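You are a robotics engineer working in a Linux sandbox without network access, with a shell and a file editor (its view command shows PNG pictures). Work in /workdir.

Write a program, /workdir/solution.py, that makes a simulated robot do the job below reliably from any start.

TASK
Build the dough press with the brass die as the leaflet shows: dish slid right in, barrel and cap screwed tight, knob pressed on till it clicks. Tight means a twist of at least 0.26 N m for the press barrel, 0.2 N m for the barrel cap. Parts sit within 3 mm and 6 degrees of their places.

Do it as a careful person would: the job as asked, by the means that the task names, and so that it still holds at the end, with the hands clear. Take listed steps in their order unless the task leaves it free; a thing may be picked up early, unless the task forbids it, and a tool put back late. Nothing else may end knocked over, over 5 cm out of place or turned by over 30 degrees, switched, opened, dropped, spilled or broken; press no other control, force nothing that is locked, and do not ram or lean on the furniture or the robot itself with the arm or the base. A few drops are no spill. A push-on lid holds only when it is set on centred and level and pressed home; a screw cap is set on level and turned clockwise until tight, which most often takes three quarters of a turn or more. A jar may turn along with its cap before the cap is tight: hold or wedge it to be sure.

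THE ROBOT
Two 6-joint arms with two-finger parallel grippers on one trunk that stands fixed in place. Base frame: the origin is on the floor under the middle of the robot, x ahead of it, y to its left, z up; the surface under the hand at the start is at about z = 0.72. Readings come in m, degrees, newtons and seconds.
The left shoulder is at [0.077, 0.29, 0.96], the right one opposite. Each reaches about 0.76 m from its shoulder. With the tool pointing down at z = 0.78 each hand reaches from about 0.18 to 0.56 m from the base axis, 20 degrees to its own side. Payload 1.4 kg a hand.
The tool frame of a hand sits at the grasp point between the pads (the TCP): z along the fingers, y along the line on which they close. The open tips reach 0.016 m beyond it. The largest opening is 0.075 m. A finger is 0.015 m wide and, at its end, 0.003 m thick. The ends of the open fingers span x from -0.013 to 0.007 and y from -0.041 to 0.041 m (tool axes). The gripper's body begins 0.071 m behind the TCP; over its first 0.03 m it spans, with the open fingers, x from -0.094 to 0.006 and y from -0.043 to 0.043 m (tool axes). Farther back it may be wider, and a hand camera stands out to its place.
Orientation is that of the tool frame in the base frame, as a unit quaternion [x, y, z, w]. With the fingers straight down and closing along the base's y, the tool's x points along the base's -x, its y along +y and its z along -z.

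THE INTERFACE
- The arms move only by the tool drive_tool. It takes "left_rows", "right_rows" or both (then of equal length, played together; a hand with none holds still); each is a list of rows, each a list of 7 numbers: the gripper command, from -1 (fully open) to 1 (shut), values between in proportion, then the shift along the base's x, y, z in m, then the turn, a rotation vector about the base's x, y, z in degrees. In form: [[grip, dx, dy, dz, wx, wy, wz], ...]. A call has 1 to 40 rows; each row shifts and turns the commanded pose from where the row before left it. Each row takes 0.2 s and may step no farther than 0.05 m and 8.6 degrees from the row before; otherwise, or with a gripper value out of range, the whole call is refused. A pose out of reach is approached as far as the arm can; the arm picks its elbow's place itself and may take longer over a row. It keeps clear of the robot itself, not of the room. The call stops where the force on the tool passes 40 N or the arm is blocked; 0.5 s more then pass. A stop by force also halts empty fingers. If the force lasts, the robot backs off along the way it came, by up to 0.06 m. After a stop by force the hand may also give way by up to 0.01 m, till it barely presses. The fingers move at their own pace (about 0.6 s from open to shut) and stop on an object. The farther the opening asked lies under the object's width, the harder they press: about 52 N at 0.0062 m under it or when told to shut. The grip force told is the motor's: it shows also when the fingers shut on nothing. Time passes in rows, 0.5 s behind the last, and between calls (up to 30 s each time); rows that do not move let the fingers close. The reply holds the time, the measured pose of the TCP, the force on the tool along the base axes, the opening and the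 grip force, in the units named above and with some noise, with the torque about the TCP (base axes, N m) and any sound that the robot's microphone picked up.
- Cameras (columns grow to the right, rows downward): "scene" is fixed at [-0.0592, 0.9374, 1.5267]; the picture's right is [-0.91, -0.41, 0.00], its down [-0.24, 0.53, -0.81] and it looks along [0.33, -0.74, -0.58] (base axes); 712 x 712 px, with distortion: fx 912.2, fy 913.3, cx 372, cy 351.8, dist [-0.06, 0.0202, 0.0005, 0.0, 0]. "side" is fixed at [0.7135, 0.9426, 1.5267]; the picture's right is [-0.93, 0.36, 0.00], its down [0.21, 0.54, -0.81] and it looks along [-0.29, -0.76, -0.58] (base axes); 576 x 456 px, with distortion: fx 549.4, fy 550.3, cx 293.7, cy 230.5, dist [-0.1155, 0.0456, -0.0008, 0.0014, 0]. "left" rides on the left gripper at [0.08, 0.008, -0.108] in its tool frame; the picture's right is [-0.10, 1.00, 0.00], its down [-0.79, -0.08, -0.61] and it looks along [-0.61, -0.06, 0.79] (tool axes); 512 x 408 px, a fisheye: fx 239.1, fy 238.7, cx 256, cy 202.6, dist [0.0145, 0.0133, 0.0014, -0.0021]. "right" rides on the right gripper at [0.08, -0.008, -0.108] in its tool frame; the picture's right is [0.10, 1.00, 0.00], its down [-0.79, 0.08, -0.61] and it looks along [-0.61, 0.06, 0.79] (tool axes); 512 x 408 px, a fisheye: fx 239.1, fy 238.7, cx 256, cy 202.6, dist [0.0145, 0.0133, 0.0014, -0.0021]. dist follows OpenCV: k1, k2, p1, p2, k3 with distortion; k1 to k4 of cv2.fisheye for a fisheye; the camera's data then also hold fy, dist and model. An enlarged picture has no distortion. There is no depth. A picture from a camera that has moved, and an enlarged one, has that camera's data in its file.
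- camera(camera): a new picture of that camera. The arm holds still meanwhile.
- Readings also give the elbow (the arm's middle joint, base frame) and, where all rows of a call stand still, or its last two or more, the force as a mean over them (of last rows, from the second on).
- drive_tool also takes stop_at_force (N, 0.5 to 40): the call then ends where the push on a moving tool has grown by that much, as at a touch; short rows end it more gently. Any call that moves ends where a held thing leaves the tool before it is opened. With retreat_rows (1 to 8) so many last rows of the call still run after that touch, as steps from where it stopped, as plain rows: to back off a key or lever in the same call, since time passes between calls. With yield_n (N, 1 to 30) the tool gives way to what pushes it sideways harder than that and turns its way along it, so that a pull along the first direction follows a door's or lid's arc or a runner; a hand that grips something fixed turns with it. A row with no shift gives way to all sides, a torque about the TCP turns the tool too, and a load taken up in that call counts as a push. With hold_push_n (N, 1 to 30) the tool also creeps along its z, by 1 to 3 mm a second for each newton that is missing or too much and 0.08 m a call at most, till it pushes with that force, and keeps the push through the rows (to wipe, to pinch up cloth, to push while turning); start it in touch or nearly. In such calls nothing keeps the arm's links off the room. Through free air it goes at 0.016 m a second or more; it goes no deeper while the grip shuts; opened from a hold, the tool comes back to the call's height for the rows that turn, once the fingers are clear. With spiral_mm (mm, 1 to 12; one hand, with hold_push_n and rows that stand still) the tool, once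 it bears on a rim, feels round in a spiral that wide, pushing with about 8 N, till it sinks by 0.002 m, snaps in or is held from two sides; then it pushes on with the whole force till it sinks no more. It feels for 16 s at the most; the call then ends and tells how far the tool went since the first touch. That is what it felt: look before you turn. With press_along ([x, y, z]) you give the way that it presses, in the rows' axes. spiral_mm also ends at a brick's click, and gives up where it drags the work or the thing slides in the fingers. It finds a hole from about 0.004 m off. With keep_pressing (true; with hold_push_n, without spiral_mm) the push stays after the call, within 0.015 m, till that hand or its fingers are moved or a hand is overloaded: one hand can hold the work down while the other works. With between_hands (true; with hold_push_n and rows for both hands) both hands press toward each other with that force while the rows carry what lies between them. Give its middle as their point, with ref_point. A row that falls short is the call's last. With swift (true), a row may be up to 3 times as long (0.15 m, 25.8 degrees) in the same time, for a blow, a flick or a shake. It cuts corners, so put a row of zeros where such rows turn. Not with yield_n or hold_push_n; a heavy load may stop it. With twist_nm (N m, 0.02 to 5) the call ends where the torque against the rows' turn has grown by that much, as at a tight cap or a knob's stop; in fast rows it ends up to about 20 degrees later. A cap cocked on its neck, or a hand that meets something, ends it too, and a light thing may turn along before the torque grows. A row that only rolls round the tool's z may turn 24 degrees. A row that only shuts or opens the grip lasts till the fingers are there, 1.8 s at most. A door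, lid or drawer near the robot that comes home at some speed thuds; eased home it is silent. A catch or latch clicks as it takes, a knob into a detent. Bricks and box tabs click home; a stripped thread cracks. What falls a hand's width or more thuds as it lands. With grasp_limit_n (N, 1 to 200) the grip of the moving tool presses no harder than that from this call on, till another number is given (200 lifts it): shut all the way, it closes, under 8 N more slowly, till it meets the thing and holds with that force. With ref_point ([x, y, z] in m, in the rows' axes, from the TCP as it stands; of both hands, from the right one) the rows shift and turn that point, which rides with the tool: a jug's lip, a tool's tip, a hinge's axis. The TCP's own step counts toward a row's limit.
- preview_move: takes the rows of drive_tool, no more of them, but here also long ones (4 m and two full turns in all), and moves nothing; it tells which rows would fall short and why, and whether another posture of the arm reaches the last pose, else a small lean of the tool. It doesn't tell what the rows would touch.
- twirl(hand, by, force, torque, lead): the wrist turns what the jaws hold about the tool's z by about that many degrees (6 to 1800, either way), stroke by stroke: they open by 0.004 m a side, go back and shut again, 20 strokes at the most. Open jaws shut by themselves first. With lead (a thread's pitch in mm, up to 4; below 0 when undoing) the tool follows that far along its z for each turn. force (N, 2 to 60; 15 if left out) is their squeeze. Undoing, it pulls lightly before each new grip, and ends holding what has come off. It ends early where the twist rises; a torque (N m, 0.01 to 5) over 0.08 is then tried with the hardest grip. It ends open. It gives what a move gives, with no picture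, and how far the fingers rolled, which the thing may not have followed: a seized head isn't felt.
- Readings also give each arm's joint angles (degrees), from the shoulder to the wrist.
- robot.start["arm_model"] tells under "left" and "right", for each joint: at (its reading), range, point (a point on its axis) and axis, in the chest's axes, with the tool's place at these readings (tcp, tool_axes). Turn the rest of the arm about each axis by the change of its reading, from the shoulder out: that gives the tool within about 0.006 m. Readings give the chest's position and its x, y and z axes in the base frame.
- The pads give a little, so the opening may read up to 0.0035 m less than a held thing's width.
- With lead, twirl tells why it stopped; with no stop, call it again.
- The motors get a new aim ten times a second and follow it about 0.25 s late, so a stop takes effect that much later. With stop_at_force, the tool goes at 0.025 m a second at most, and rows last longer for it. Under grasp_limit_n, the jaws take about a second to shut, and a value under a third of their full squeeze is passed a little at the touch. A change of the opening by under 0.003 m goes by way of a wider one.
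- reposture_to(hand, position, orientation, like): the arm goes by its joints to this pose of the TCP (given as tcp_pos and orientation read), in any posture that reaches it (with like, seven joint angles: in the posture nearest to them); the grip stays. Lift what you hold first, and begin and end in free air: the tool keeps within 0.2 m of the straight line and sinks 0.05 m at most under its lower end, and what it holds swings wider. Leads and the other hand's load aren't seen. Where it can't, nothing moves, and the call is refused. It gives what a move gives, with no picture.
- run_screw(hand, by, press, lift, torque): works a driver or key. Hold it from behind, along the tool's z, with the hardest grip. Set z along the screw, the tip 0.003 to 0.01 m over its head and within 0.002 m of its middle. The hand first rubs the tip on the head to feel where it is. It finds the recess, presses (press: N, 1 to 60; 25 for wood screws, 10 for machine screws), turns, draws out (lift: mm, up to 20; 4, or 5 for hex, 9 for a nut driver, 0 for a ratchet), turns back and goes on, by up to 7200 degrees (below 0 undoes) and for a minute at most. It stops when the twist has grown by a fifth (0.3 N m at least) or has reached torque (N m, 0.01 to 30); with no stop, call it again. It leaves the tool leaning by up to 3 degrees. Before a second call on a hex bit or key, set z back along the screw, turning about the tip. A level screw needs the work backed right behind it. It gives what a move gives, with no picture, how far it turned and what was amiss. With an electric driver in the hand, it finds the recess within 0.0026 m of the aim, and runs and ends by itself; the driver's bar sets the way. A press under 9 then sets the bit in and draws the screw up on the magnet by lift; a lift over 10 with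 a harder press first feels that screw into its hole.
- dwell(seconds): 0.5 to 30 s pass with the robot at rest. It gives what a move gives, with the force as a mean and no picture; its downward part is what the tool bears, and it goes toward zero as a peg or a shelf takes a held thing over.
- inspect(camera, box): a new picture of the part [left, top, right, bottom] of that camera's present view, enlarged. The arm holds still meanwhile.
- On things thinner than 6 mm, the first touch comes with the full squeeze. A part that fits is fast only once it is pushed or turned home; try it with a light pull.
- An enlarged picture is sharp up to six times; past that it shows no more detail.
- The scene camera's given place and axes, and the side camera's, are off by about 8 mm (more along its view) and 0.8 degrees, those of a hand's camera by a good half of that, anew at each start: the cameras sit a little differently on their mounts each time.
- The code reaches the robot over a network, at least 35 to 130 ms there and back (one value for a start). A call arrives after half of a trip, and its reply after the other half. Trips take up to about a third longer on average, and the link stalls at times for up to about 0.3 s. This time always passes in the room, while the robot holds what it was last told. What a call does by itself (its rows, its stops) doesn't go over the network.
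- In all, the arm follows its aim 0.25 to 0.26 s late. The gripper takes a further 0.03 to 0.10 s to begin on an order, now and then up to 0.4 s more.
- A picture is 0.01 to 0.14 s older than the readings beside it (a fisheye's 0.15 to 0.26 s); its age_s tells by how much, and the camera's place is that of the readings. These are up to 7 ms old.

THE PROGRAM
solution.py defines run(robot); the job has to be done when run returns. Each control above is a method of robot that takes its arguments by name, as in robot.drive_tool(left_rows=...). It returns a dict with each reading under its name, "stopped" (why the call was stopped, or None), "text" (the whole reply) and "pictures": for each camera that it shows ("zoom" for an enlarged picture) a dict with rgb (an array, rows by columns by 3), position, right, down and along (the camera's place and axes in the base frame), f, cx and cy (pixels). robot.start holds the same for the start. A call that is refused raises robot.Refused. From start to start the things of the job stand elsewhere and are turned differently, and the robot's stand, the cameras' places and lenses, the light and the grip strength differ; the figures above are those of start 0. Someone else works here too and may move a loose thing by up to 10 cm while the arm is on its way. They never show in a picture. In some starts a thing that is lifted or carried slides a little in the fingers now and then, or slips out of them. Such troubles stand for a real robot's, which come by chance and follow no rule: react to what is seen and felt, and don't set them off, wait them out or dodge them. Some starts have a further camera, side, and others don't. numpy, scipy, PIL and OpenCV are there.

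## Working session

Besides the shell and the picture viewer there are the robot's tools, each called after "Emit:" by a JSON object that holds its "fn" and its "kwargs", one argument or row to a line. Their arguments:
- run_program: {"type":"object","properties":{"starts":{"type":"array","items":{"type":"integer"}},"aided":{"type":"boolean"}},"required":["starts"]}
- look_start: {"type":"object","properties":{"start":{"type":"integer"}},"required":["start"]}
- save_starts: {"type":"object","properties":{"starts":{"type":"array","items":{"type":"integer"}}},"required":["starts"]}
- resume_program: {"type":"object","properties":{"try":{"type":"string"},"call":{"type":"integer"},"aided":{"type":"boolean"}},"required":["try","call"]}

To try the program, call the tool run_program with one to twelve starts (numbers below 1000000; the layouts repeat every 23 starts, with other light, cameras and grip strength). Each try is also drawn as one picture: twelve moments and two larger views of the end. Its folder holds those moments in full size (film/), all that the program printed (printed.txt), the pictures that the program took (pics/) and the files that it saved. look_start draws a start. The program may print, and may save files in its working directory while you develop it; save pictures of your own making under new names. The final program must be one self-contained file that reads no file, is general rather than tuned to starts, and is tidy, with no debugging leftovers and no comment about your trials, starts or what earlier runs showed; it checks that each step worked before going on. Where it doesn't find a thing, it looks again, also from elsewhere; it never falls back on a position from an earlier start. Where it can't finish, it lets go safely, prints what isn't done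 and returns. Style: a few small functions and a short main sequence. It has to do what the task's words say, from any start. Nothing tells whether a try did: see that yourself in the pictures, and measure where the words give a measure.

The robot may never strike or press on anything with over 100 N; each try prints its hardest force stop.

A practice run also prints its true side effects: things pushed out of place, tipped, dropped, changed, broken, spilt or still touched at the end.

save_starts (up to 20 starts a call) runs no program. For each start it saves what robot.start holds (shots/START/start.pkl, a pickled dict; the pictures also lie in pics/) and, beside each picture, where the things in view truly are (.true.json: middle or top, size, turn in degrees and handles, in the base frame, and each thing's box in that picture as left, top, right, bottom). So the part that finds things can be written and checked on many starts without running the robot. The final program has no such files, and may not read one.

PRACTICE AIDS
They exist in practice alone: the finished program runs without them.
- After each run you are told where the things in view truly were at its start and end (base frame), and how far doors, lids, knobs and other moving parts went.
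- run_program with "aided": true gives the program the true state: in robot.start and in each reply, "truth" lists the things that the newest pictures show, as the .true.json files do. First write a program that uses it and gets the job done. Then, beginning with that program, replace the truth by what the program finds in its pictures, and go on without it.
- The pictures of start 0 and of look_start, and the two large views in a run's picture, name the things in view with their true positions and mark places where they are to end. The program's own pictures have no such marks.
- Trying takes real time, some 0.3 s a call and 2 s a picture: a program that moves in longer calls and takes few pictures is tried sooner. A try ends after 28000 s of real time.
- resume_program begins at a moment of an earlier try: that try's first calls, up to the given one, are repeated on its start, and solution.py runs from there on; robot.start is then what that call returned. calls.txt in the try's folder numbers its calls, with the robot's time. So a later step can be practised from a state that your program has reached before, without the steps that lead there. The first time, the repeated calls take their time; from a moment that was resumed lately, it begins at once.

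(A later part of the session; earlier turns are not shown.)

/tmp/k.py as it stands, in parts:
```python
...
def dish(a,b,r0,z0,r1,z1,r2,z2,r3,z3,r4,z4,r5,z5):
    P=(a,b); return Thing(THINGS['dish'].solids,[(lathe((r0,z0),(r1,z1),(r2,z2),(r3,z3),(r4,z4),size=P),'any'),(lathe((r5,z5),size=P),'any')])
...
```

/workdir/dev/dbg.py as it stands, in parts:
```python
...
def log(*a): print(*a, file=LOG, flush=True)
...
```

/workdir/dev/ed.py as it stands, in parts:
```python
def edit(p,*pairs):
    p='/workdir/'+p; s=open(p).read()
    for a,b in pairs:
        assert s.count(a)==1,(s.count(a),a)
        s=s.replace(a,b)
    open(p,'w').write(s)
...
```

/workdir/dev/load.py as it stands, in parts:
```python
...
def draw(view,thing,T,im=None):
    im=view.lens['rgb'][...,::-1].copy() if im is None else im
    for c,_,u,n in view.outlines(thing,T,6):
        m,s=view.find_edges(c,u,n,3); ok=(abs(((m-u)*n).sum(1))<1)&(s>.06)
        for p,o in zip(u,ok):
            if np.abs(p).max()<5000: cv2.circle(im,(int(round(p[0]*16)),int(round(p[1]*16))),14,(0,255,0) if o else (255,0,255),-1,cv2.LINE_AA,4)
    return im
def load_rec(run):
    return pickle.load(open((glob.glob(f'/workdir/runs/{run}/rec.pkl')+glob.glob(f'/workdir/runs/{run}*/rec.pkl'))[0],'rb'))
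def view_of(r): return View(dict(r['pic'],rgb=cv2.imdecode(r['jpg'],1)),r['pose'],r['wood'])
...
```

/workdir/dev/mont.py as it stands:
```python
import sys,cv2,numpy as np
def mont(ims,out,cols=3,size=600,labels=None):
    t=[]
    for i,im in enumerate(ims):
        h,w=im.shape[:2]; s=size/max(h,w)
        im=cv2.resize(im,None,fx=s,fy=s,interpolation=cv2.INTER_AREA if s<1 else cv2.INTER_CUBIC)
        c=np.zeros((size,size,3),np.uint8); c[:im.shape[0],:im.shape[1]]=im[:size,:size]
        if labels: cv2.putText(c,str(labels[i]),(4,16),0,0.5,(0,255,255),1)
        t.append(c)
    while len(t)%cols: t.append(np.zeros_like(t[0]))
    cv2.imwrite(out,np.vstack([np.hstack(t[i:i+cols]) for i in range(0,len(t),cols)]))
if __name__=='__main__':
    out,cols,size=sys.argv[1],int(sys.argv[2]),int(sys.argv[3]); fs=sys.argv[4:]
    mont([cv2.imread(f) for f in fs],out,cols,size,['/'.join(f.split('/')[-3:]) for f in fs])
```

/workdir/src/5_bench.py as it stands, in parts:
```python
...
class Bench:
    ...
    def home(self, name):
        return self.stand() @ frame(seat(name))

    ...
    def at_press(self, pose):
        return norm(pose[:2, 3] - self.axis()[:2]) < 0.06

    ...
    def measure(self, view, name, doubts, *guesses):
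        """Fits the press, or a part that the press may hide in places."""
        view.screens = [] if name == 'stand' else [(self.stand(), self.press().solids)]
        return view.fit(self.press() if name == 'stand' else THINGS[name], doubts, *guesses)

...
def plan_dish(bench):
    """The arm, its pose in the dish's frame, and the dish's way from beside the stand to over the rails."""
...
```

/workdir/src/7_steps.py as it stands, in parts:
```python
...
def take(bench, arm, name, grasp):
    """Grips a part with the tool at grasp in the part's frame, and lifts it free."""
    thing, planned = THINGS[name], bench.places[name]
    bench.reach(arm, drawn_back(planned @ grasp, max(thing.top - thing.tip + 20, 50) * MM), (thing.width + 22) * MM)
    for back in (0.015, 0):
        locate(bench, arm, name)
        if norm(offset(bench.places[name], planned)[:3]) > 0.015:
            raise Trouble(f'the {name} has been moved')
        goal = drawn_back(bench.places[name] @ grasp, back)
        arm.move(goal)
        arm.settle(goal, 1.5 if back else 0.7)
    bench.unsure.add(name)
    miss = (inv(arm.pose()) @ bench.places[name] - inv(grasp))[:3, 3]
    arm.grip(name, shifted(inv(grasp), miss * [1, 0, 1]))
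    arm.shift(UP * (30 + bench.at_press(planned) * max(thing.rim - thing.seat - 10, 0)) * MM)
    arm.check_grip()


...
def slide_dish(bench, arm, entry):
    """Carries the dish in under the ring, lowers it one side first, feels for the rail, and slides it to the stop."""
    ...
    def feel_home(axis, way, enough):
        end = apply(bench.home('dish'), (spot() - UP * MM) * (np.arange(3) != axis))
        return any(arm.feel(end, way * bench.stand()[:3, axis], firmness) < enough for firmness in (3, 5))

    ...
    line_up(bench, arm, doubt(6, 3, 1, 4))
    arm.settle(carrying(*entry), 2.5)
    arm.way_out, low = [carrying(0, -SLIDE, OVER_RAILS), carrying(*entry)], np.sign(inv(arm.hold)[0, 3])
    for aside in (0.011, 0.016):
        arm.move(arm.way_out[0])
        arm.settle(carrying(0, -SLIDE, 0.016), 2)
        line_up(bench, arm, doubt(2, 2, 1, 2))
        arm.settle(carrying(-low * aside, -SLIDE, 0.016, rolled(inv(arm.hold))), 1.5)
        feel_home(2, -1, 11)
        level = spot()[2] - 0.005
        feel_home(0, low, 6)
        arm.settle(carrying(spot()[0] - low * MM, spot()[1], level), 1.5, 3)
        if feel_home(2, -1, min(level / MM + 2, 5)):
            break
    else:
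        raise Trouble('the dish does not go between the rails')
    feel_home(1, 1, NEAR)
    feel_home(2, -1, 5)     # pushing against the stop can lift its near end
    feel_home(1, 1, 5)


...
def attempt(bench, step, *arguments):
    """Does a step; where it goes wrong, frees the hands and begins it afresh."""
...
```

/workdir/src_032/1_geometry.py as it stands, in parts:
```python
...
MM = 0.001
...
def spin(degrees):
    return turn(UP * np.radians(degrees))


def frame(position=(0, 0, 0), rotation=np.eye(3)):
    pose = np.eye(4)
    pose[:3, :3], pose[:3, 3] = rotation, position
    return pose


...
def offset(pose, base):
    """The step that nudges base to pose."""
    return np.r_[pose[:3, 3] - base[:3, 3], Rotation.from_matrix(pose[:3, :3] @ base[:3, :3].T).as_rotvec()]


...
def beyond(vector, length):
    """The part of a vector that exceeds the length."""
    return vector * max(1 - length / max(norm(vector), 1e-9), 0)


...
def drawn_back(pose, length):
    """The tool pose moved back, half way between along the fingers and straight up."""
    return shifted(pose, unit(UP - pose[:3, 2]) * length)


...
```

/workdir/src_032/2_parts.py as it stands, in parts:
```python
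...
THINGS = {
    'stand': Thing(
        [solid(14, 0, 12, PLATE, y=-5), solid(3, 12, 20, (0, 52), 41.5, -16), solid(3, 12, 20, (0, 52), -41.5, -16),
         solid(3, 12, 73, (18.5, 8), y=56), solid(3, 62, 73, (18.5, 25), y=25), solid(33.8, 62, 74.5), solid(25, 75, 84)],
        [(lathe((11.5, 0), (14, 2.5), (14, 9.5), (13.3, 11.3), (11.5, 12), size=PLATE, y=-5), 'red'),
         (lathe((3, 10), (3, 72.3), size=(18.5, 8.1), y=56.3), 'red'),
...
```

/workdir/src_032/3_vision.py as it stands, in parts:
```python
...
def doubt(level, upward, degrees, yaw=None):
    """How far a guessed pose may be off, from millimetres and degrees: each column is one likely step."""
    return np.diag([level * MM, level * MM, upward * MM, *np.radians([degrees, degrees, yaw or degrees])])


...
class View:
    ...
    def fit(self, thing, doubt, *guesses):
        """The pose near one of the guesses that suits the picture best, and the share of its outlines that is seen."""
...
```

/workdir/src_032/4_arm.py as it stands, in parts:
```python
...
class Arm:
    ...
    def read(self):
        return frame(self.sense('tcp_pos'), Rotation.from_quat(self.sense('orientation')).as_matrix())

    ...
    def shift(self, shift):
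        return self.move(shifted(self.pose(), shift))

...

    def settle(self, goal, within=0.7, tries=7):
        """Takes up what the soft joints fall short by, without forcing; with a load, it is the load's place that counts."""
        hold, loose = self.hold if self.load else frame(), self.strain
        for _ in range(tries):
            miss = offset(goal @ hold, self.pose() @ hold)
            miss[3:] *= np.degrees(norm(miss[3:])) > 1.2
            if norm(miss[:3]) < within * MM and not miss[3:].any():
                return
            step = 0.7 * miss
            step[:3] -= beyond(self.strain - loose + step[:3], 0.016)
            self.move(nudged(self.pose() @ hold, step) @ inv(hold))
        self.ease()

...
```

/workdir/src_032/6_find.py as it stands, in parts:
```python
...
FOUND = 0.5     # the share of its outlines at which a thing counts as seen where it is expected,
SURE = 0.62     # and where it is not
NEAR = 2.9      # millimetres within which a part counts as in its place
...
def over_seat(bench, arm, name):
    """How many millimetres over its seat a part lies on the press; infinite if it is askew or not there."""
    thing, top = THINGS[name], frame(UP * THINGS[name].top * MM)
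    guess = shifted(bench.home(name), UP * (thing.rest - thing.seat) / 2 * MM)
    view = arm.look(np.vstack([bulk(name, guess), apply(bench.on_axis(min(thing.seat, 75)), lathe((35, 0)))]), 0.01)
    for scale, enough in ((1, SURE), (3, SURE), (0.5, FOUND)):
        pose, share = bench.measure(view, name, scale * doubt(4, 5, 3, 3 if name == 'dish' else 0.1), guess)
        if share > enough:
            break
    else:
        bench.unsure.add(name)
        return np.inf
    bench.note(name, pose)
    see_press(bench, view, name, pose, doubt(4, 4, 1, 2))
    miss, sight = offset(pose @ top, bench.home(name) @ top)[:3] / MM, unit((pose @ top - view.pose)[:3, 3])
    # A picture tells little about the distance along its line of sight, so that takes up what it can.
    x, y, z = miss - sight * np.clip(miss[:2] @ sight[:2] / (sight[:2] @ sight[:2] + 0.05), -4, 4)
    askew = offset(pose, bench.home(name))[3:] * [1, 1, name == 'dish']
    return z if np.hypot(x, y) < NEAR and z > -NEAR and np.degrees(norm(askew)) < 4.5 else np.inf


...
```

View /workdir/v/a.png

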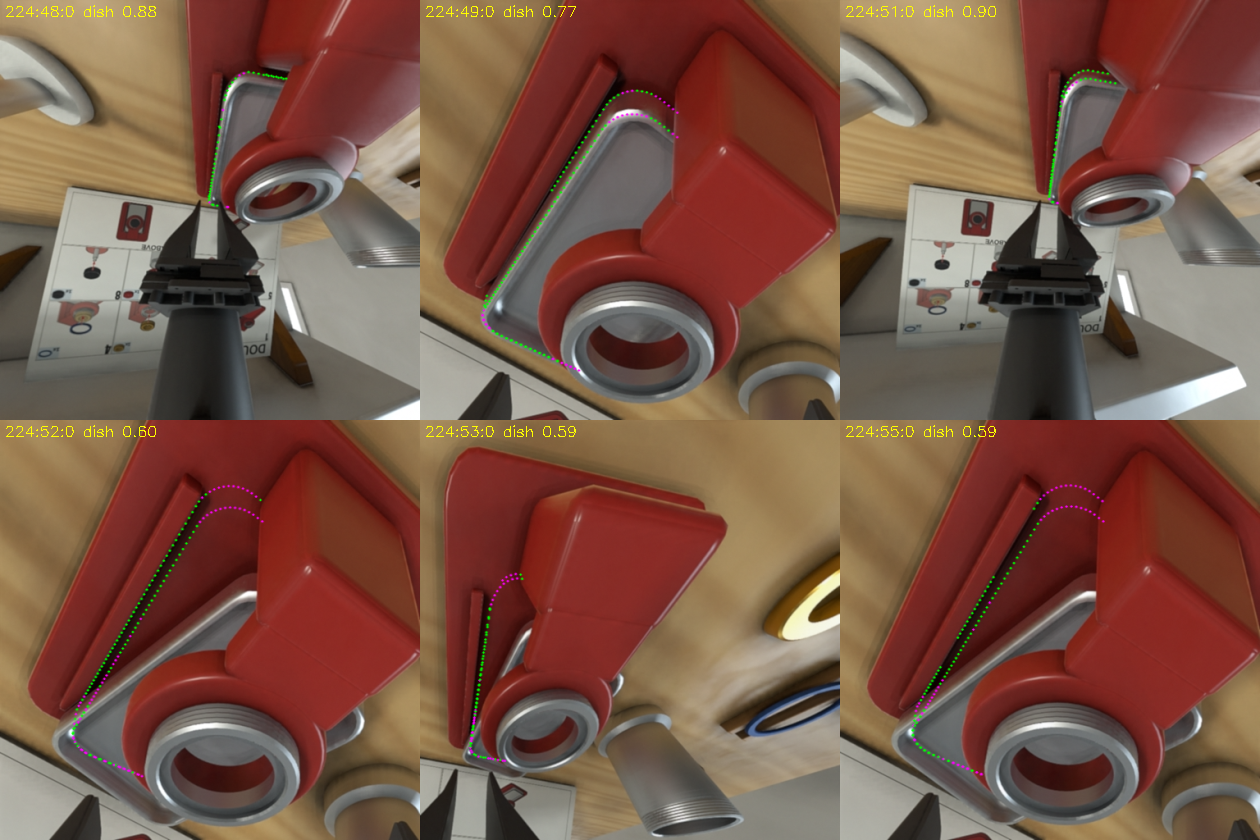

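```bash
cd /workdir; cat > dev/dishstrain.py <<'E'
import re,glob,sys,numpy as np
for d in sorted(sum((glob.glob(f'/workdir/runs/{p}_start*') for p in sys.argv[1:]),[])):
    t=open(d+'/log.txt').read()
    grip=re.findall(r"== plan_dish.*?array\(\[\s*(\S+?)\.?,\s*(\S+?)\.?,",t,re.S)
    out=[]
    for m in re.finditer(r'== slide_dish(.*?)(?:== over_seat dish(.*?)-> (\S+)|== clear_hands|$)',t,re.S):
        s=m.group(1); S=[np.array([float(x) for x in q.split()]) for q in re.findall(r' s \[(.*?)\]',s)]
        if not S: out.append('-'); continue
        ends=[np.array([float(x) for x in q.split()]) for q in re.findall(r' s \[([^\]]*?)\]\n   LOWERED',s)]
        L=re.findall(r'LOWERED (\S+)',s)
        mv=re.findall(r'fit dish share (\S+) moved \[(.*?)\]',m.group(2) or '')
        out.append(f"L {' '.join(L)} s0 {S[0].astype(int)} s3 {ends[2].astype(int) if len(ends)>2 else ''} end {S[-1].astype(int)} -> {m.group(3)}")
    k=int(d.split('start')[-1]); print(k,k%23,grip[0] if grip else '',' || '.join(out).replace('  ',' ').replace('[ ','['))
E
python3 dev/dishstrain.py 031 032; cat dev/spy.py | head -120
```

```text
212 5 ('-36', '-47') L 4.5 -1.2 -0.0 -0.8 -2.1 -0.7 s0 [4 0 1] s3 [0 10 -5] end [16 13 3] -> 1.1
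213 6 ('-18', '-61') L 4.7 -1.4 -1.0 -2.8 -1.9 -2.9 s0 [3 3 4] s3 [-17 -6 -14] end [-19  5 -13] -> 0.4
214 7 ('-12', '-61') L 7.7 -1.3 2.6 12.0 -0.2 -0.8 -0.3 s0 [5 1 4] s3 [-4 2 -5] end [15 6 1] -> 1.4
215 8 ('20', '-61') L 8.5 -4.1 1.7 -2.4 -0.3 -2.4 s0 [6 7 10] s3 [-2 -13 -12] end [10 -12 -11] -> 1.4
216 9 ('-12', '-61') L 5.3 -0.2 0.9 -0.7 -2.1 -1.0 s0 [3 2 0] s3 [-4 1 -6] end [11 3 -2] -> 1.0
217 10 ('3', '-61') L 4.6 11.2 -3.9 -1.3 -1.9 -1.8 -1.9 s0 [5 5 6] s3 [-1 -23 -12] end [10 -11 -13] -> 0.0
218 11 ('-7', '-61') L 6.3 -1.6 0.8 -0.5 -2.4 -0.8 s0 [5 2 2] s3 [-2  2 -12] end [15 3 -5] -> 1.3
219 12 ('-12', '-61') L 5.0 -0.7 -0.1 -1.4 -2.5 -1.8 s0 [5 2 0] s3 [-1 -1 -5] end [14 4 -4] -> 0.7
220 13 ('36', '-49') L 9.1 -4.0 1.6 -1.2 -1.1 -1.5 s0 [7 3 7] s3 [-1 -15 -11] end [11 -15 -12] -> -0.3
221 14 ('3', '-61') L 4.0 11.0 -3.8 3.0 -0.8 1.8 -0.8 s0 [5 4 4] s3 [0 -18 -12] end [11 -6 -5] -> inf
222 15 ('-12', '-61') L 4.8 -3.3 -0.3 0.3 -3.5 -0.1 s0 [0 3 -2] s3 [-5  3 -15] end [9 7 -8] -> 0.6
229 22 ('-15', '-61') L 4.7 -1.9 -0.6 0.4 -4.1 0.2 s0 [5 2 4] s3 [-2 5 -8] end [17 13 -5] -> 2.7
223 16 ('-12', '-61') - || L 6.4 -5.1 0.9 -1.4 -1.1 -1.5 s0 [1 4 2] s3 [-5 -13 -13] end [5 -11 -8] -> 0.1
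224 17 ('-36', '-28') L 3.1 -3.2 -1.9 26.9 8.2 -0.1 8.5 9.6 s0 [1 4 4] s3 [-8 -17 -13] end [-39 -29 -25] -> inf || L 3.3 -4.9 -1.6 32.2 0.4 -0.2 1.7 s0 [2 -1 0] s3 [-8 -20 -16] end [-37 -31 -28] -> inf
225 18 ('-12', '-61') L 4.5 -0.5 -0.4 -1.5 -3.3 -1.7 s0 [1 3 1] s3 [-2 2 -6] end [15 6 0] -> 1.0
226 19 ('-12', '-61') L 4.6 -1.1 -0.7 -0.8 -4.0 -0.6 s0 [6 2 2] s3 [-1 2 -7] end [15 5 -1] -> 0.5
227 20 ('-12', '-61') L 4.2 -2.5 -1.4 0.1 -4.6 0.2 s0 [3 5 3] s3 [-5 -16 -12] end [8 -7 -2] -> 0.5
228 21 ('-12', '-61') L 6.5 -5.2 1.4 -1.7 -0.5 -2.0 s0 [6 6 3] s3 [-1 -13 -12] end [10 -10 -7] -> 0.2
230 0 ('-12', '-61') L 6.0 -0.8 0.9 0.4 -1.8 0.1 s0 [1 0 0] s3 [-3 0 -8] end [11 3 -3] -> 0.7
231 1 ('-25', '-61') L 2.7 -4.2 -2.7 -1.3 -3.1 -1.6 s0 [2 4 5] s3 [-10 -17 -18] end [-34 -20 -26] -> 3.8
232 2 ('-12', '-61') - || - || L 6.2 11.2 -3.4 0.1 -2.5 -1.6 -2.5 s0 [3 2 2] s3 [-5 -22 -12] end [2 -18 -10] -> 0.1
233 3 ('-18', '-61') L 8.2 15.7 -2.8 0.2 -1.5 -0.9 -1.8 s0 [7 3 7] s3 [-22 -3 -11] end [-18  9 -11] -> 0.4
234 4 ('-36', '-50') L 7.0 -2.7 1.1 1.3 0.2 1.0 s0 [5 1 6] s3 [-1 4 -9] end [8 8 -4] -> 1.4
244 14 ('-12', '-61') L 4.1 -0.7 -0.3 12.5 -0.1 -4.4 -0.1 s0 [4 3 3] s3 [-3 4 -9] end [17 12 -3] -> 1.8cat: dev/spy.py: No such file or directory
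```

```bash
cd /workdir; cat dev/load.py | head -40; cat build.sh; cat > dev/t1.py <<'E'
exec(open('/workdir/dev/load.py').read())
R=load_rec('032_start224'); ims=[];lab=[]
for i in (52,55,57,59):
    r=R[i]; f=r['fits'][0]
    v=view_of(r); v.clear=np.unpackbits(f['clear'])[:v.clear.size].reshape(v.clear.shape).astype(np.float32); v.screens=f.get('screens',[])
    g=f['guess']; g=g[0] if isinstance(g,(tuple,list)) else g
    for nm,d,gs in (('yaw18',doubt(12,15,9,18),[g]),('multi',doubt(12,15,9,9),[g@frame(rotation=spin(y)) for y in (0,-20,20)]),('multi6',doubt(12,6,6,8),[g@frame(rotation=spin(y)) for y in (0,-20,20)])):
        p,s=v.fit(THINGS['dish'],d,*gs)
        o=offset(p,g); print(i,nm,round(s,2),np.round(o[:3]*1000,1),np.round(np.degrees(o[3:]),1))
        ims.append(draw(v,THINGS['dish'],p)); lab.append(f'{i} {nm} {s:.2f}')
mont(ims,'v/a.png',6,260,lab)
E
python3 dev/t1.py
```

```text
import pickle,sys,glob,os
sys.path.insert(0,'/workdir/dev')
from mont import mont
for _f in sorted(glob.glob('/workdir/src/[1-9]_*.py')): exec(compile(open(_f).read(),_f,'exec'))
np.set_printoptions(precision=2,suppress=True,linewidth=200)
def fake(k):
    class R: start=pickle.load(open(f'/workdir/shots/{k}/start.pkl','rb'))
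    return R
def draw(view,thing,T,im=None):
    im=view.lens['rgb'][...,::-1].copy() if im is None else im
    for c,_,u,n in view.outlines(thing,T,6):
        m,s=view.find_edges(c,u,n,3); ok=(abs(((m-u)*n).sum(1))<1)&(s>.06)
        for p,o in zip(u,ok):
            if np.abs(p).max()<5000: cv2.circle(im,(int(round(p[0]*16)),int(round(p[1]*16))),14,(0,255,0) if o else (255,0,255),-1,cv2.LINE_AA,4)
    return im
def load_rec(run):
    return pickle.load(open((glob.glob(f'/workdir/runs/{run}/rec.pkl')+glob.glob(f'/workdir/runs/{run}*/rec.pkl'))[0],'rb'))
def view_of(r): return View(dict(r['pic'],rgb=cv2.imdecode(r['jpg'],1)),r['pose'],r['wood'])
def mmdeg(v): return np.r_[v[:3]*1e3, np.degrees(v[3:])]
NAMES={'press stand':'stand','catch dish':'dish','stick die':'die','noodle die':'noodle die','press gasket':'gasket','gasket rest':'rest','press barrel':'barrel','press plunger':'plunger','barrel cap':'cap','palm knob':'knob','leaflet':'leaflet'}
def true_places(items):
    out={}
    for t in items:
        if t['name'] in NAMES:
            T=frame([*t['centre'][:2],t['foot_top_z'][0]],spin(t['yaw']))
            out[NAMES[t['name']]]=T@frame([0,-.0965,0],spin(90)) if t['name']=='leaflet' else T@frame([0,.005,0]) if t['name']=='press stand' else T
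    return out
def layout(k):
    import json
    items=[]
    for f in glob.glob(f'/workdir/shots/{k}/pics/*.true.json'): items+=json.load(open(f))['things']
    return true_places(items)
ORDER=['dish','die','gasket','barrel','plunger','cap','knob']
#!/bin/bash
# ./build.sh            -> final program;  ./build.sh dev/exp.py -> with debugging wrapper and that experiment
cd /workdir
if [ -z "$1" ]; then cat src/[1-9]_*.py > solution.py; else cat src/[1-9]_*.py dev/dbg.py "$@" > solution.py; fi
python3 -m py_compile solution.py && wc -l solution.py
52 yaw18 0.58 [-2.  -1.1 -2. ] [-2.9 -4.5 -0.6]
52 multi 0.58 [-2.  -1.1 -2. ] [-2.9 -4.4 -0.6]
52 multi6 0.56 [-2.1 -1.4 -0.3] [-3.3 -2.1 -0.1]
55 yaw18 0.55 [-1.4 -1.7 -0.9] [-3.3 -1.6 -0. ]
55 multi 0.71 [11.8  9.4  6.9] [  3.4   1.9 -15.4]
55 multi6 0.53 [-0.7 -1.6 -0.6] [-3.1 -0.9  0.1]
57 yaw18 0.38 [ 0.8 -1.  -3. ] [-2.8 -1.7  0.1]
57 multi 0.44 [ 0.8 -0.8 -2.9] [-2.1 -1.7  0.1]
57 multi6 0.38 [-0.8 -1.6 -1.3] [-2.6 -1.6  0. ]
59 yaw18 0.64 [-0.3 -1.  -3.2] [-3.2 -3.4 -0.4]
59 multi 0.62 [ 0.3 -0.8 -3.6] [-3.2 -3.  -0.3]
59 multi6 0.65 [16.3  9.5  5.7] [  3.4   5.8 -13. ]
```

View /workdir/v/a.png

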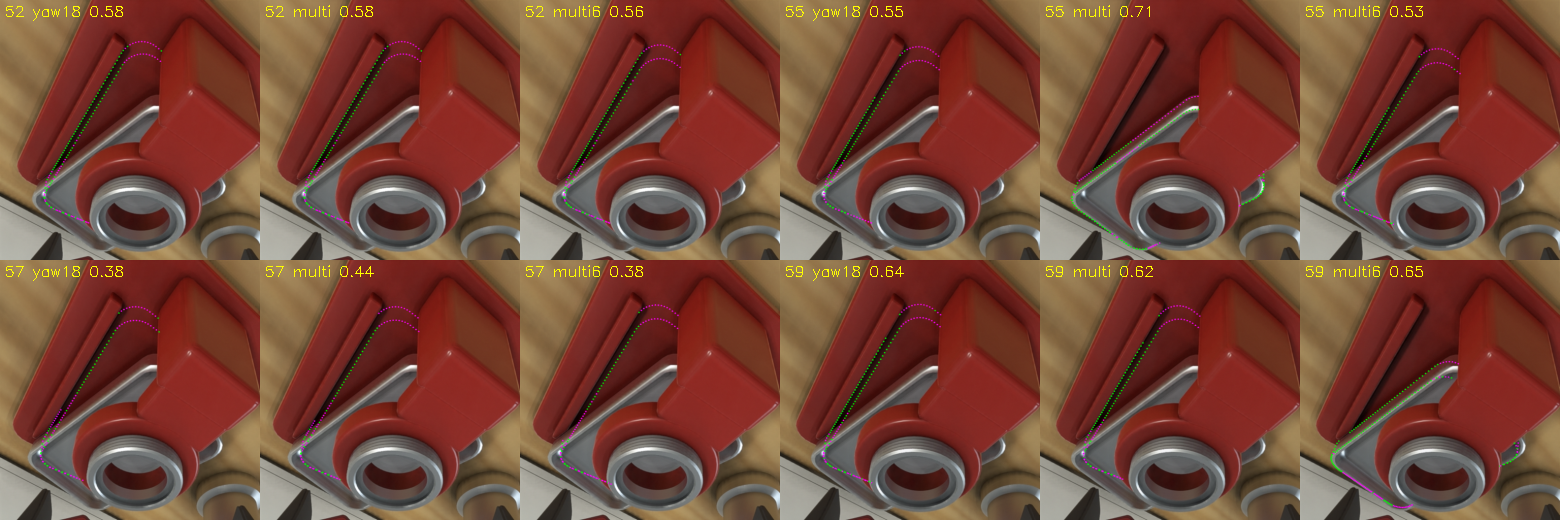

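```bash
cd /workdir; cat > dev/t1.py <<'E'
exec(open('/workdir/dev/load.py').read())
R=load_rec('032_start224'); ims=[];lab=[]
for i in (52,55,57,59,46,49):
    r=R[i]; f=r['fits'][0]
    v=view_of(r); v.clear=np.unpackbits(f['clear'])[:v.clear.size].reshape(v.clear.shape).astype(np.float32); v.screens=f.get('screens',[])
    g=f['guess']; g=g[0] if isinstance(g,(tuple,list)) else g
    for nm,d,gs in [(f'y{y} s{s}',s*doubt(4,5,3,3),[g@frame(rotation=spin(y))]) for y in (-15,15) for s in (2,3)]:
        p,s=v.fit(THINGS['dish'],d,*gs)
        o=offset(p,g); print(i,nm,round(s,2),np.round(o[:3]*1000,1),np.round(np.degrees(o[3:]),1))
E
python3 dev/t1.py; sed -n 1,200p dev/dbg.py | cut -c1-220
```

```text
52 y-15 s2 0.84 [15.  10.6  4.6] [  3.9   2.3 -14.5]
52 y-15 s3 0.7 [12.4  9.5 -0.4] [ -6.5   1.4 -14.4]
52 y15 s2 0.25 [-0.2  0.9  0.4] [ 3.4  1.6 14.8]
52 y15 s3 0.23 [-1.1  0.8  2.3] [ 5.4  2.5 14.8]
55 y-15 s2 0.77 [15.2 10.1  4.4] [  3.8   2.6 -14.4]
55 y-15 s3 0.83 [13.5 10.2  4.4] [  3.9   0.6 -15.3]
55 y15 s2 0.25 [-1.   0.   0.4] [ 0.8  1.1 14.8]
55 y15 s3 0.25 [-0.9 -0.1  0.5] [ 0.7  1.3 14.7]
57 y-15 s2 0.7 [6.8 7.6 8.6] [  1.   -1.6 -16.4]
57 y-15 s3 0.82 [14.3  9.9  3.8] [  3.7   0.5 -15.6]
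57 y15 s2 0.23 [ 0.3  0.6 -0.5] [ 1.7  1.  15. ]
57 y15 s3 0.23 [-1.4 -0.   2.1] [ 2.3  2.2 14.9]
59 y-15 s2 0.69 [5.9 8.  9.4] [  1.2  -1.6 -16. ]
59 y-15 s3 0.82 [13.7 10.4  4.5] [  3.9   0.5 -15.2]
59 y15 s2 0.23 [-0.2  0.6 -0.3] [ 1.6  0.7 14.9]
59 y15 s3 0.24 [ 2.   1.5 -2.6] [ 2.5  0.2 14.8]
46 y-15 s2 0.7 [-0.8 -1.9  4.6] [-0.6  1.4 -0.7]
46 y-15 s3 0.74 [ 5.  -0.2  0. ] [-1.1  2.1 -0.5]
46 y15 s2 0.31 [-0.7  0.2  1.6] [ 3.1  1.4 13.3]
46 y15 s3 0.27 [-1.3 -0.   2.5] [ 3.   1.7 13.1]
49 y-15 s2 0.69 [ 1.8 -0.7 -1.9] [-0.6 -2.7 -2. ]
49 y-15 s3 0.43 [ 0.1 -0.9  1.8] [2.3 0.5 1.9]
49 y15 s2 0.28 [-1.1 -0.4  1.1] [ 1.3  1.3 14. ]
49 y15 s3 0.28 [-2.2 -0.6  2.9] [ 2.3  2.2 13.8]


# ======== debugging wrapper (development only)
import pickle, sys, time, traceback
np.set_printoptions(precision=2, suppress=True, linewidth=220)
LOG = open('log.txt', 'w'); REC = []; TRUTH = {}; COUNT = [0]; CLOCK = [0]
NAMES={'press stand':'stand','catch dish':'dish','stick die':'die','noodle die':'noodle die','press gasket':'gasket','gasket rest':'rest','press barrel':'barrel','press plunger':'plunger','barrel cap':'cap','palm knob':'
def log(*a): print(*a, file=LOG, flush=True)
def mmdeg(v): return np.r_[v[:3]*1e3, np.degrees(v[3:])]
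def true_places():
    out={}
    for n,t in TRUTH.items():
        T=frame([*t['centre'][:2],t['foot_top_z'][0]],spin(t['yaw'])); out[n]=T@frame([0,-.0965,0],spin(90)) if n=='leaflet' else T@frame([0,.005,0]) if n=='stand' else T
    return out
def note_truth(r):
    for t in r.get('truth') or []:
        if t['name'] in NAMES:
            n=NAMES[t['name']]; o=TRUTH.get(n); held=BENCH[0] is not None and n in [a.load for a in BENCH[0].arms]
            if o and not held and not o.get('held') and (norm(np.subtract(o['centre'],t['centre']))>.0025 or abs(o['tilt']-t['tilt'])>3 or n=='stand' and abs(o['yaw']-t['yaw'])>1): log('   MOVED',n,o['centre'],o['yaw'],'
            TRUTH[n]=dict(t,call=COUNT[0],held=held)
def say_truth(*names):
    for n in names:
        t=TRUTH.get(n)
        if t: log('   TRUE',n,t['centre'],'yaw',t['yaw'],'tilt',t['tilt'],t['foot_top_z'],'@',t['call'],{k:v for k,v in t.items() if k not in('name','centre','yaw','tilt','foot_top_z','call','box','size','held')})
class Spy:
    def __init__(s,robot): s._r=robot; s.start=robot.start; s.Refused=robot.Refused; note_truth(robot.start)
    def __getattr__(s,name):
        def call(**k):
            r=getattr(s._r,name)(**k); COUNT[0]+=1; note_truth(r)
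            if 'time' in r:
                CLOCK[0]=r['time']
                h=k.get('hand') or ('left' if 'left_rows' in k else 'right'); rows=k.get(h+'_rows',[])
                extra=[l for l in r['text'].split('\n') if not l.startswith(('left_','right_','time','chest','truth','left joints','right joints')) and l.strip()]
                log(f"#{COUNT[0]} {r['time']} {h[0]} n{len(rows)}",{a:(np.round(b,3).tolist() if not isinstance(b,str) else b) for a,b in k.items() if 'rows' not in a} or '','p',np.round(np.array(r[h+'_tcp_pos'])*1e3,1).
            return r
        return call
_init=View.__init__
def _spy_init(s,picture,pose,wood):
    _init(s,picture,pose,wood); s.rec=dict(pic={k:v for k,v in picture.items() if k!='rgb'},jpg=cv2.imencode('.png',picture['rgb'])[1],pose=pose,wood=wood,call=COUNT[0],fits=[],truth={k:dict(v) for k,v in TRUTH.items()},
View.__init__=_spy_init
TAG=['']
def tag(t): TAG[0]=t; log('==',t)
_fit=View.fit
def _spy_fit(s,thing,doubt,*g):
    out=_fit(s,thing,doubt,*g); name=next((n for n,t in THINGS.items() if t is thing),'press' if thing.solids else 'tips'); guess=min(g,key=lambda x:norm(offset(x,out[0])*[30,30,30,1,1,1]))
    s.rec['fits'].append(dict(name=name,thing=(thing.solids,thing.edges) if name not in THINGS else None,guess=guess,guesses=g,doubt=doubt,out=out,screens=list(s.screens),clear=np.packbits(s.clear>0)))
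    tp=true_places().get(name); e=''
    if tp is not None and 'stand' in BENCH[0].places and 'stand' in TRUTH: e='err '+str(((out[0]-tp)[:3,3]-(BENCH[0].stand()-true_places()['stand'])[:3,3]).round(4)*1e3)
    log(f'   pic {len(REC)-1} fit {name} share {out[1]:.2f} moved',mmdeg(offset(out[0],guess)).round(1),'at',(out[0][:3,3]*1e3).round(1),e); return out
View.fit=_spy_fit
BENCH=[None]
_binit=Bench.__init__
def _spy_binit(s,r): _binit(s,r); BENCH[0]=s
Bench.__init__=_spy_binit
def _wrap(n):
    f=globals().get(n)
    if f is None: return
    def g(*a,**k):
        what=[x for x in a if isinstance(x,(str,list,tuple)) and len(str(x))<30]; old=TAG[0]; tag(n+' '+' '.join(map(str,what)) if what else n)
        try:
            r=f(*a,**k)
            if n.startswith('plan_'): log('   ->',[x.side if isinstance(x,Arm) else (round(float(x)) if not isinstance(x,np.ndarray) else 'lean %.0f yaw %.0f'%(np.degrees(np.arccos(-x[2,2])),heading(-x[:3,0]))) for x in 
            if n=='over_seat': log('   -> %.1f'%r)
            if n in('put_on','slide_dish','screw','press_home'): say_truth(*[x for x in ('stand',BENCH[0].arms[0].load or BENCH[0].arms[1].load or a[2]) if isinstance(x,str)])
            return r
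        finally: TAG[0]=old
    globals()[n]=g
for _n in 'survey lies_ready calibrate take put_on slide_dish screw fasten press_home over_seat plan_round plan_dish plan_toppled plan_strokes clear_hands set_down'.split():
    if _n!='lies_ready': _wrap(_n)
_sh=Arm.shift; FEEL=[None]
def _spy_sh(a,s):
    r=_sh(a,s)
    if FEEL[0] is not None and a.load: end,way=FEEL[0]; d=a.held()[:3,3]-end; log('   height %.1f lateral'%(-d@way*1e3),(across(d,way)*1e3).round(1),'s',(a.strain*1e3).round())
    return r
Arm.shift=_spy_sh
_feel=Arm.feel
def _spy_feel(a,end,way=-UP,*r,**k):
    FEEL[0]=end,way
    try: h=_feel(a,end,way,*r,**k)
    finally: FEEL[0]=None
    log('   LOWERED %.1f'%h); return h
Arm.feel=_spy_feel
_lu=line_up
def line_up(bench,arm,d):
    h=arm.hold; _lu(bench,arm,d); m=mmdeg(offset(arm.hold,h))
    if norm(m[:3])>4 or norm(m[3:])>4: log('   SLID',arm.load,m.round())
_cheap=cheapest
def cheapest(plans,name):
    c=round(min([p[0] for p in plans]+[999]),1)
    if name!='goal' or c>8: log('   cost',name,c)
    return _cheap(plans,name)
_solve=solve_errors
def solve_errors(*a):
    w=_solve(*a); log('   worst %.1f'%w); return w
def _tinit(s,m): Exception.__init__(s,m); log('TROUBLE',m)
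Trouble.__init__=_tinit
_fitpart=fit_part
def fit_part(bench,name):
    _fitpart(bench,name); checkpoint(bench,name)
_prep=prepare
def prepare(bench):
    _prep(bench); T=true_places()
    if 'stand' in T: log('found',' '.join(n[:3]+str(mmdeg(offset(p,bench.stand()@inv(T['stand'])@T[n]))[[0,1,5] if n in('dish','leaflet','rest') else [0,1]].round().astype(int)) for n,p in bench.places.items() if n in T 
    checkpoint(bench,'prep')
_run=run
def checkpoint(bench,name):
    pickle.dump(dict(arms=[{k:v for k,v in vars(a).items() if k not in('robot','state')} for a in bench.arms],bench={k:v for k,v in vars(bench).items() if k!='arms'},count=COUNT[0],truth=TRUTH),open(f'state_{name}.pkl','
def restore(robot,path):
    D=pickle.load(open(path,'rb')); bench=Bench.__new__(Bench); vars(bench).update(D['bench']); bench.arms=[]; COUNT[0]=D['count']; TRUTH.update(D['truth'])
    for d in D['arms']:
        a=Arm.__new__(Arm); vars(a).update(d); a.robot=robot; a.state=robot.start; bench.arms.append(a)
    BENCH[0]=bench
    return bench
def finish():
    pickle.dump(REC,open('rec.pkl','wb')); log('END calls',COUNT[0],'cpu',round(time.process_time()))
def guarded(f):
    def run(robot):
        try: f(Spy(robot))
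        except Exception:
            log(traceback.format_exc()); print(traceback.format_exc()[-300:])
        finish()
    return run
```

```bash
cd /workdir; cat > dev/e1.py <<'E'
exec(open('/workdir/dev/ed.py').read())
edit('/workdir/src/6_find.py',
("""    for scale, enough in ((1, SURE), (3, SURE), (0.5, FOUND)):
        pose, share = bench.measure(view, name, scale * doubt(4, 5, 3, 3 if name == 'dish' else 0.1), guess)
""","""    doubts = doubt(4, 5, 3, 3 if name == 'dish' else 0.1)
    for scale, yaw, enough in ((1, 0, SURE), (3, 0, SURE), (3, -15, SURE), (3, 15, SURE), (0.5, 0, FOUND)):
        pose, share = bench.measure(view, name, scale * doubts, guess @ frame(rotation=spin(yaw)))
"""))
edit('/workdir/src/4_arm.py',
("""    def settle(self, goal""","""    def relax(self, loose):
        \"\"\"Takes the strain back to about what it was while the hand touched nothing.\"\"\"
        self.shift(-beyond(self.strain - loose, 0.005))

    def settle(self, goal"""))
edit('/workdir/src/7_steps.py',
("""        goal = drawn_back(bench.places[name] @ grasp, back)
""","""        goal = drawn_back(bench.places[name] @ grasp, back)
        if name == 'dish' and bench.at_press(planned):      # the fingertips have to stay over the rails
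            goal[2, 3] += np.clip((bench.home(name) @ grasp - goal)[2, 3], 0, 3 * MM)
"""),
("""        feel_home(2, -1, 11)
""","""        loose = arm.strain
        feel_home(2, -1, 11)
"""),
("""    feel_home(1, 1, NEAR)
    feel_home(2, -1, 5)     # pushing against the stop can lift its near end
    feel_home(1, 1, 5)
""","""    for push in (1, 1, NEAR), (2, -1, 5), (1, 1, 5):    # the stop can lift its near end, so that is pressed down again
        arm.relax(loose)
        feel_home(*push)
    arm.relax(loose)
"""))
E
python3 dev/e1.py; cat > dev/dishonly.py <<'E'
@guarded
def run(robot):
    bench=Bench(robot)
    try:
        attempt(bench,prepare); attempt(bench,build_up_to,'dish')
    except Trouble as t: print('Stopped',t)
E
./build.sh dev/dishonly.py
```

```text
1610 solution.py
Traceback (most recent call last):
  File "/workdir/dev/e1.py", line 2, in <module>
    edit('/workdir/src/6_find.py',
    ~~~~^^^^^^^^^^^^^^^^^^^^^^^^^^
    ("""    for scale, enough in ((1, SURE), (3, SURE), (0.5, FOUND)):
    ^^^^^^^^^^^^^^^^^^^^^^^^^^^^^^^^^^^^^^^^^^^^^^^^^^^^^^^^^^^^^^^^^^
    ...<3 lines>...
            pose, share = bench.measure(view, name, scale * doubts, guess @ frame(rotation=spin(yaw)))
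            ^^^^^^^^^^^^^^^^^^^^^^^^^^^^^^^^^^^^^^^^^^^^^^^^^^^^^^^^^^^^^^^^^^^^^^^^^^^^^^^^^^^^^^^^^^
    """))
    ^^^^^
  File "<string>", line 2, in edit
FileNotFoundError: [Errno 2] No such file or directory: '/workdir//workdir/src/6_find.py'
```

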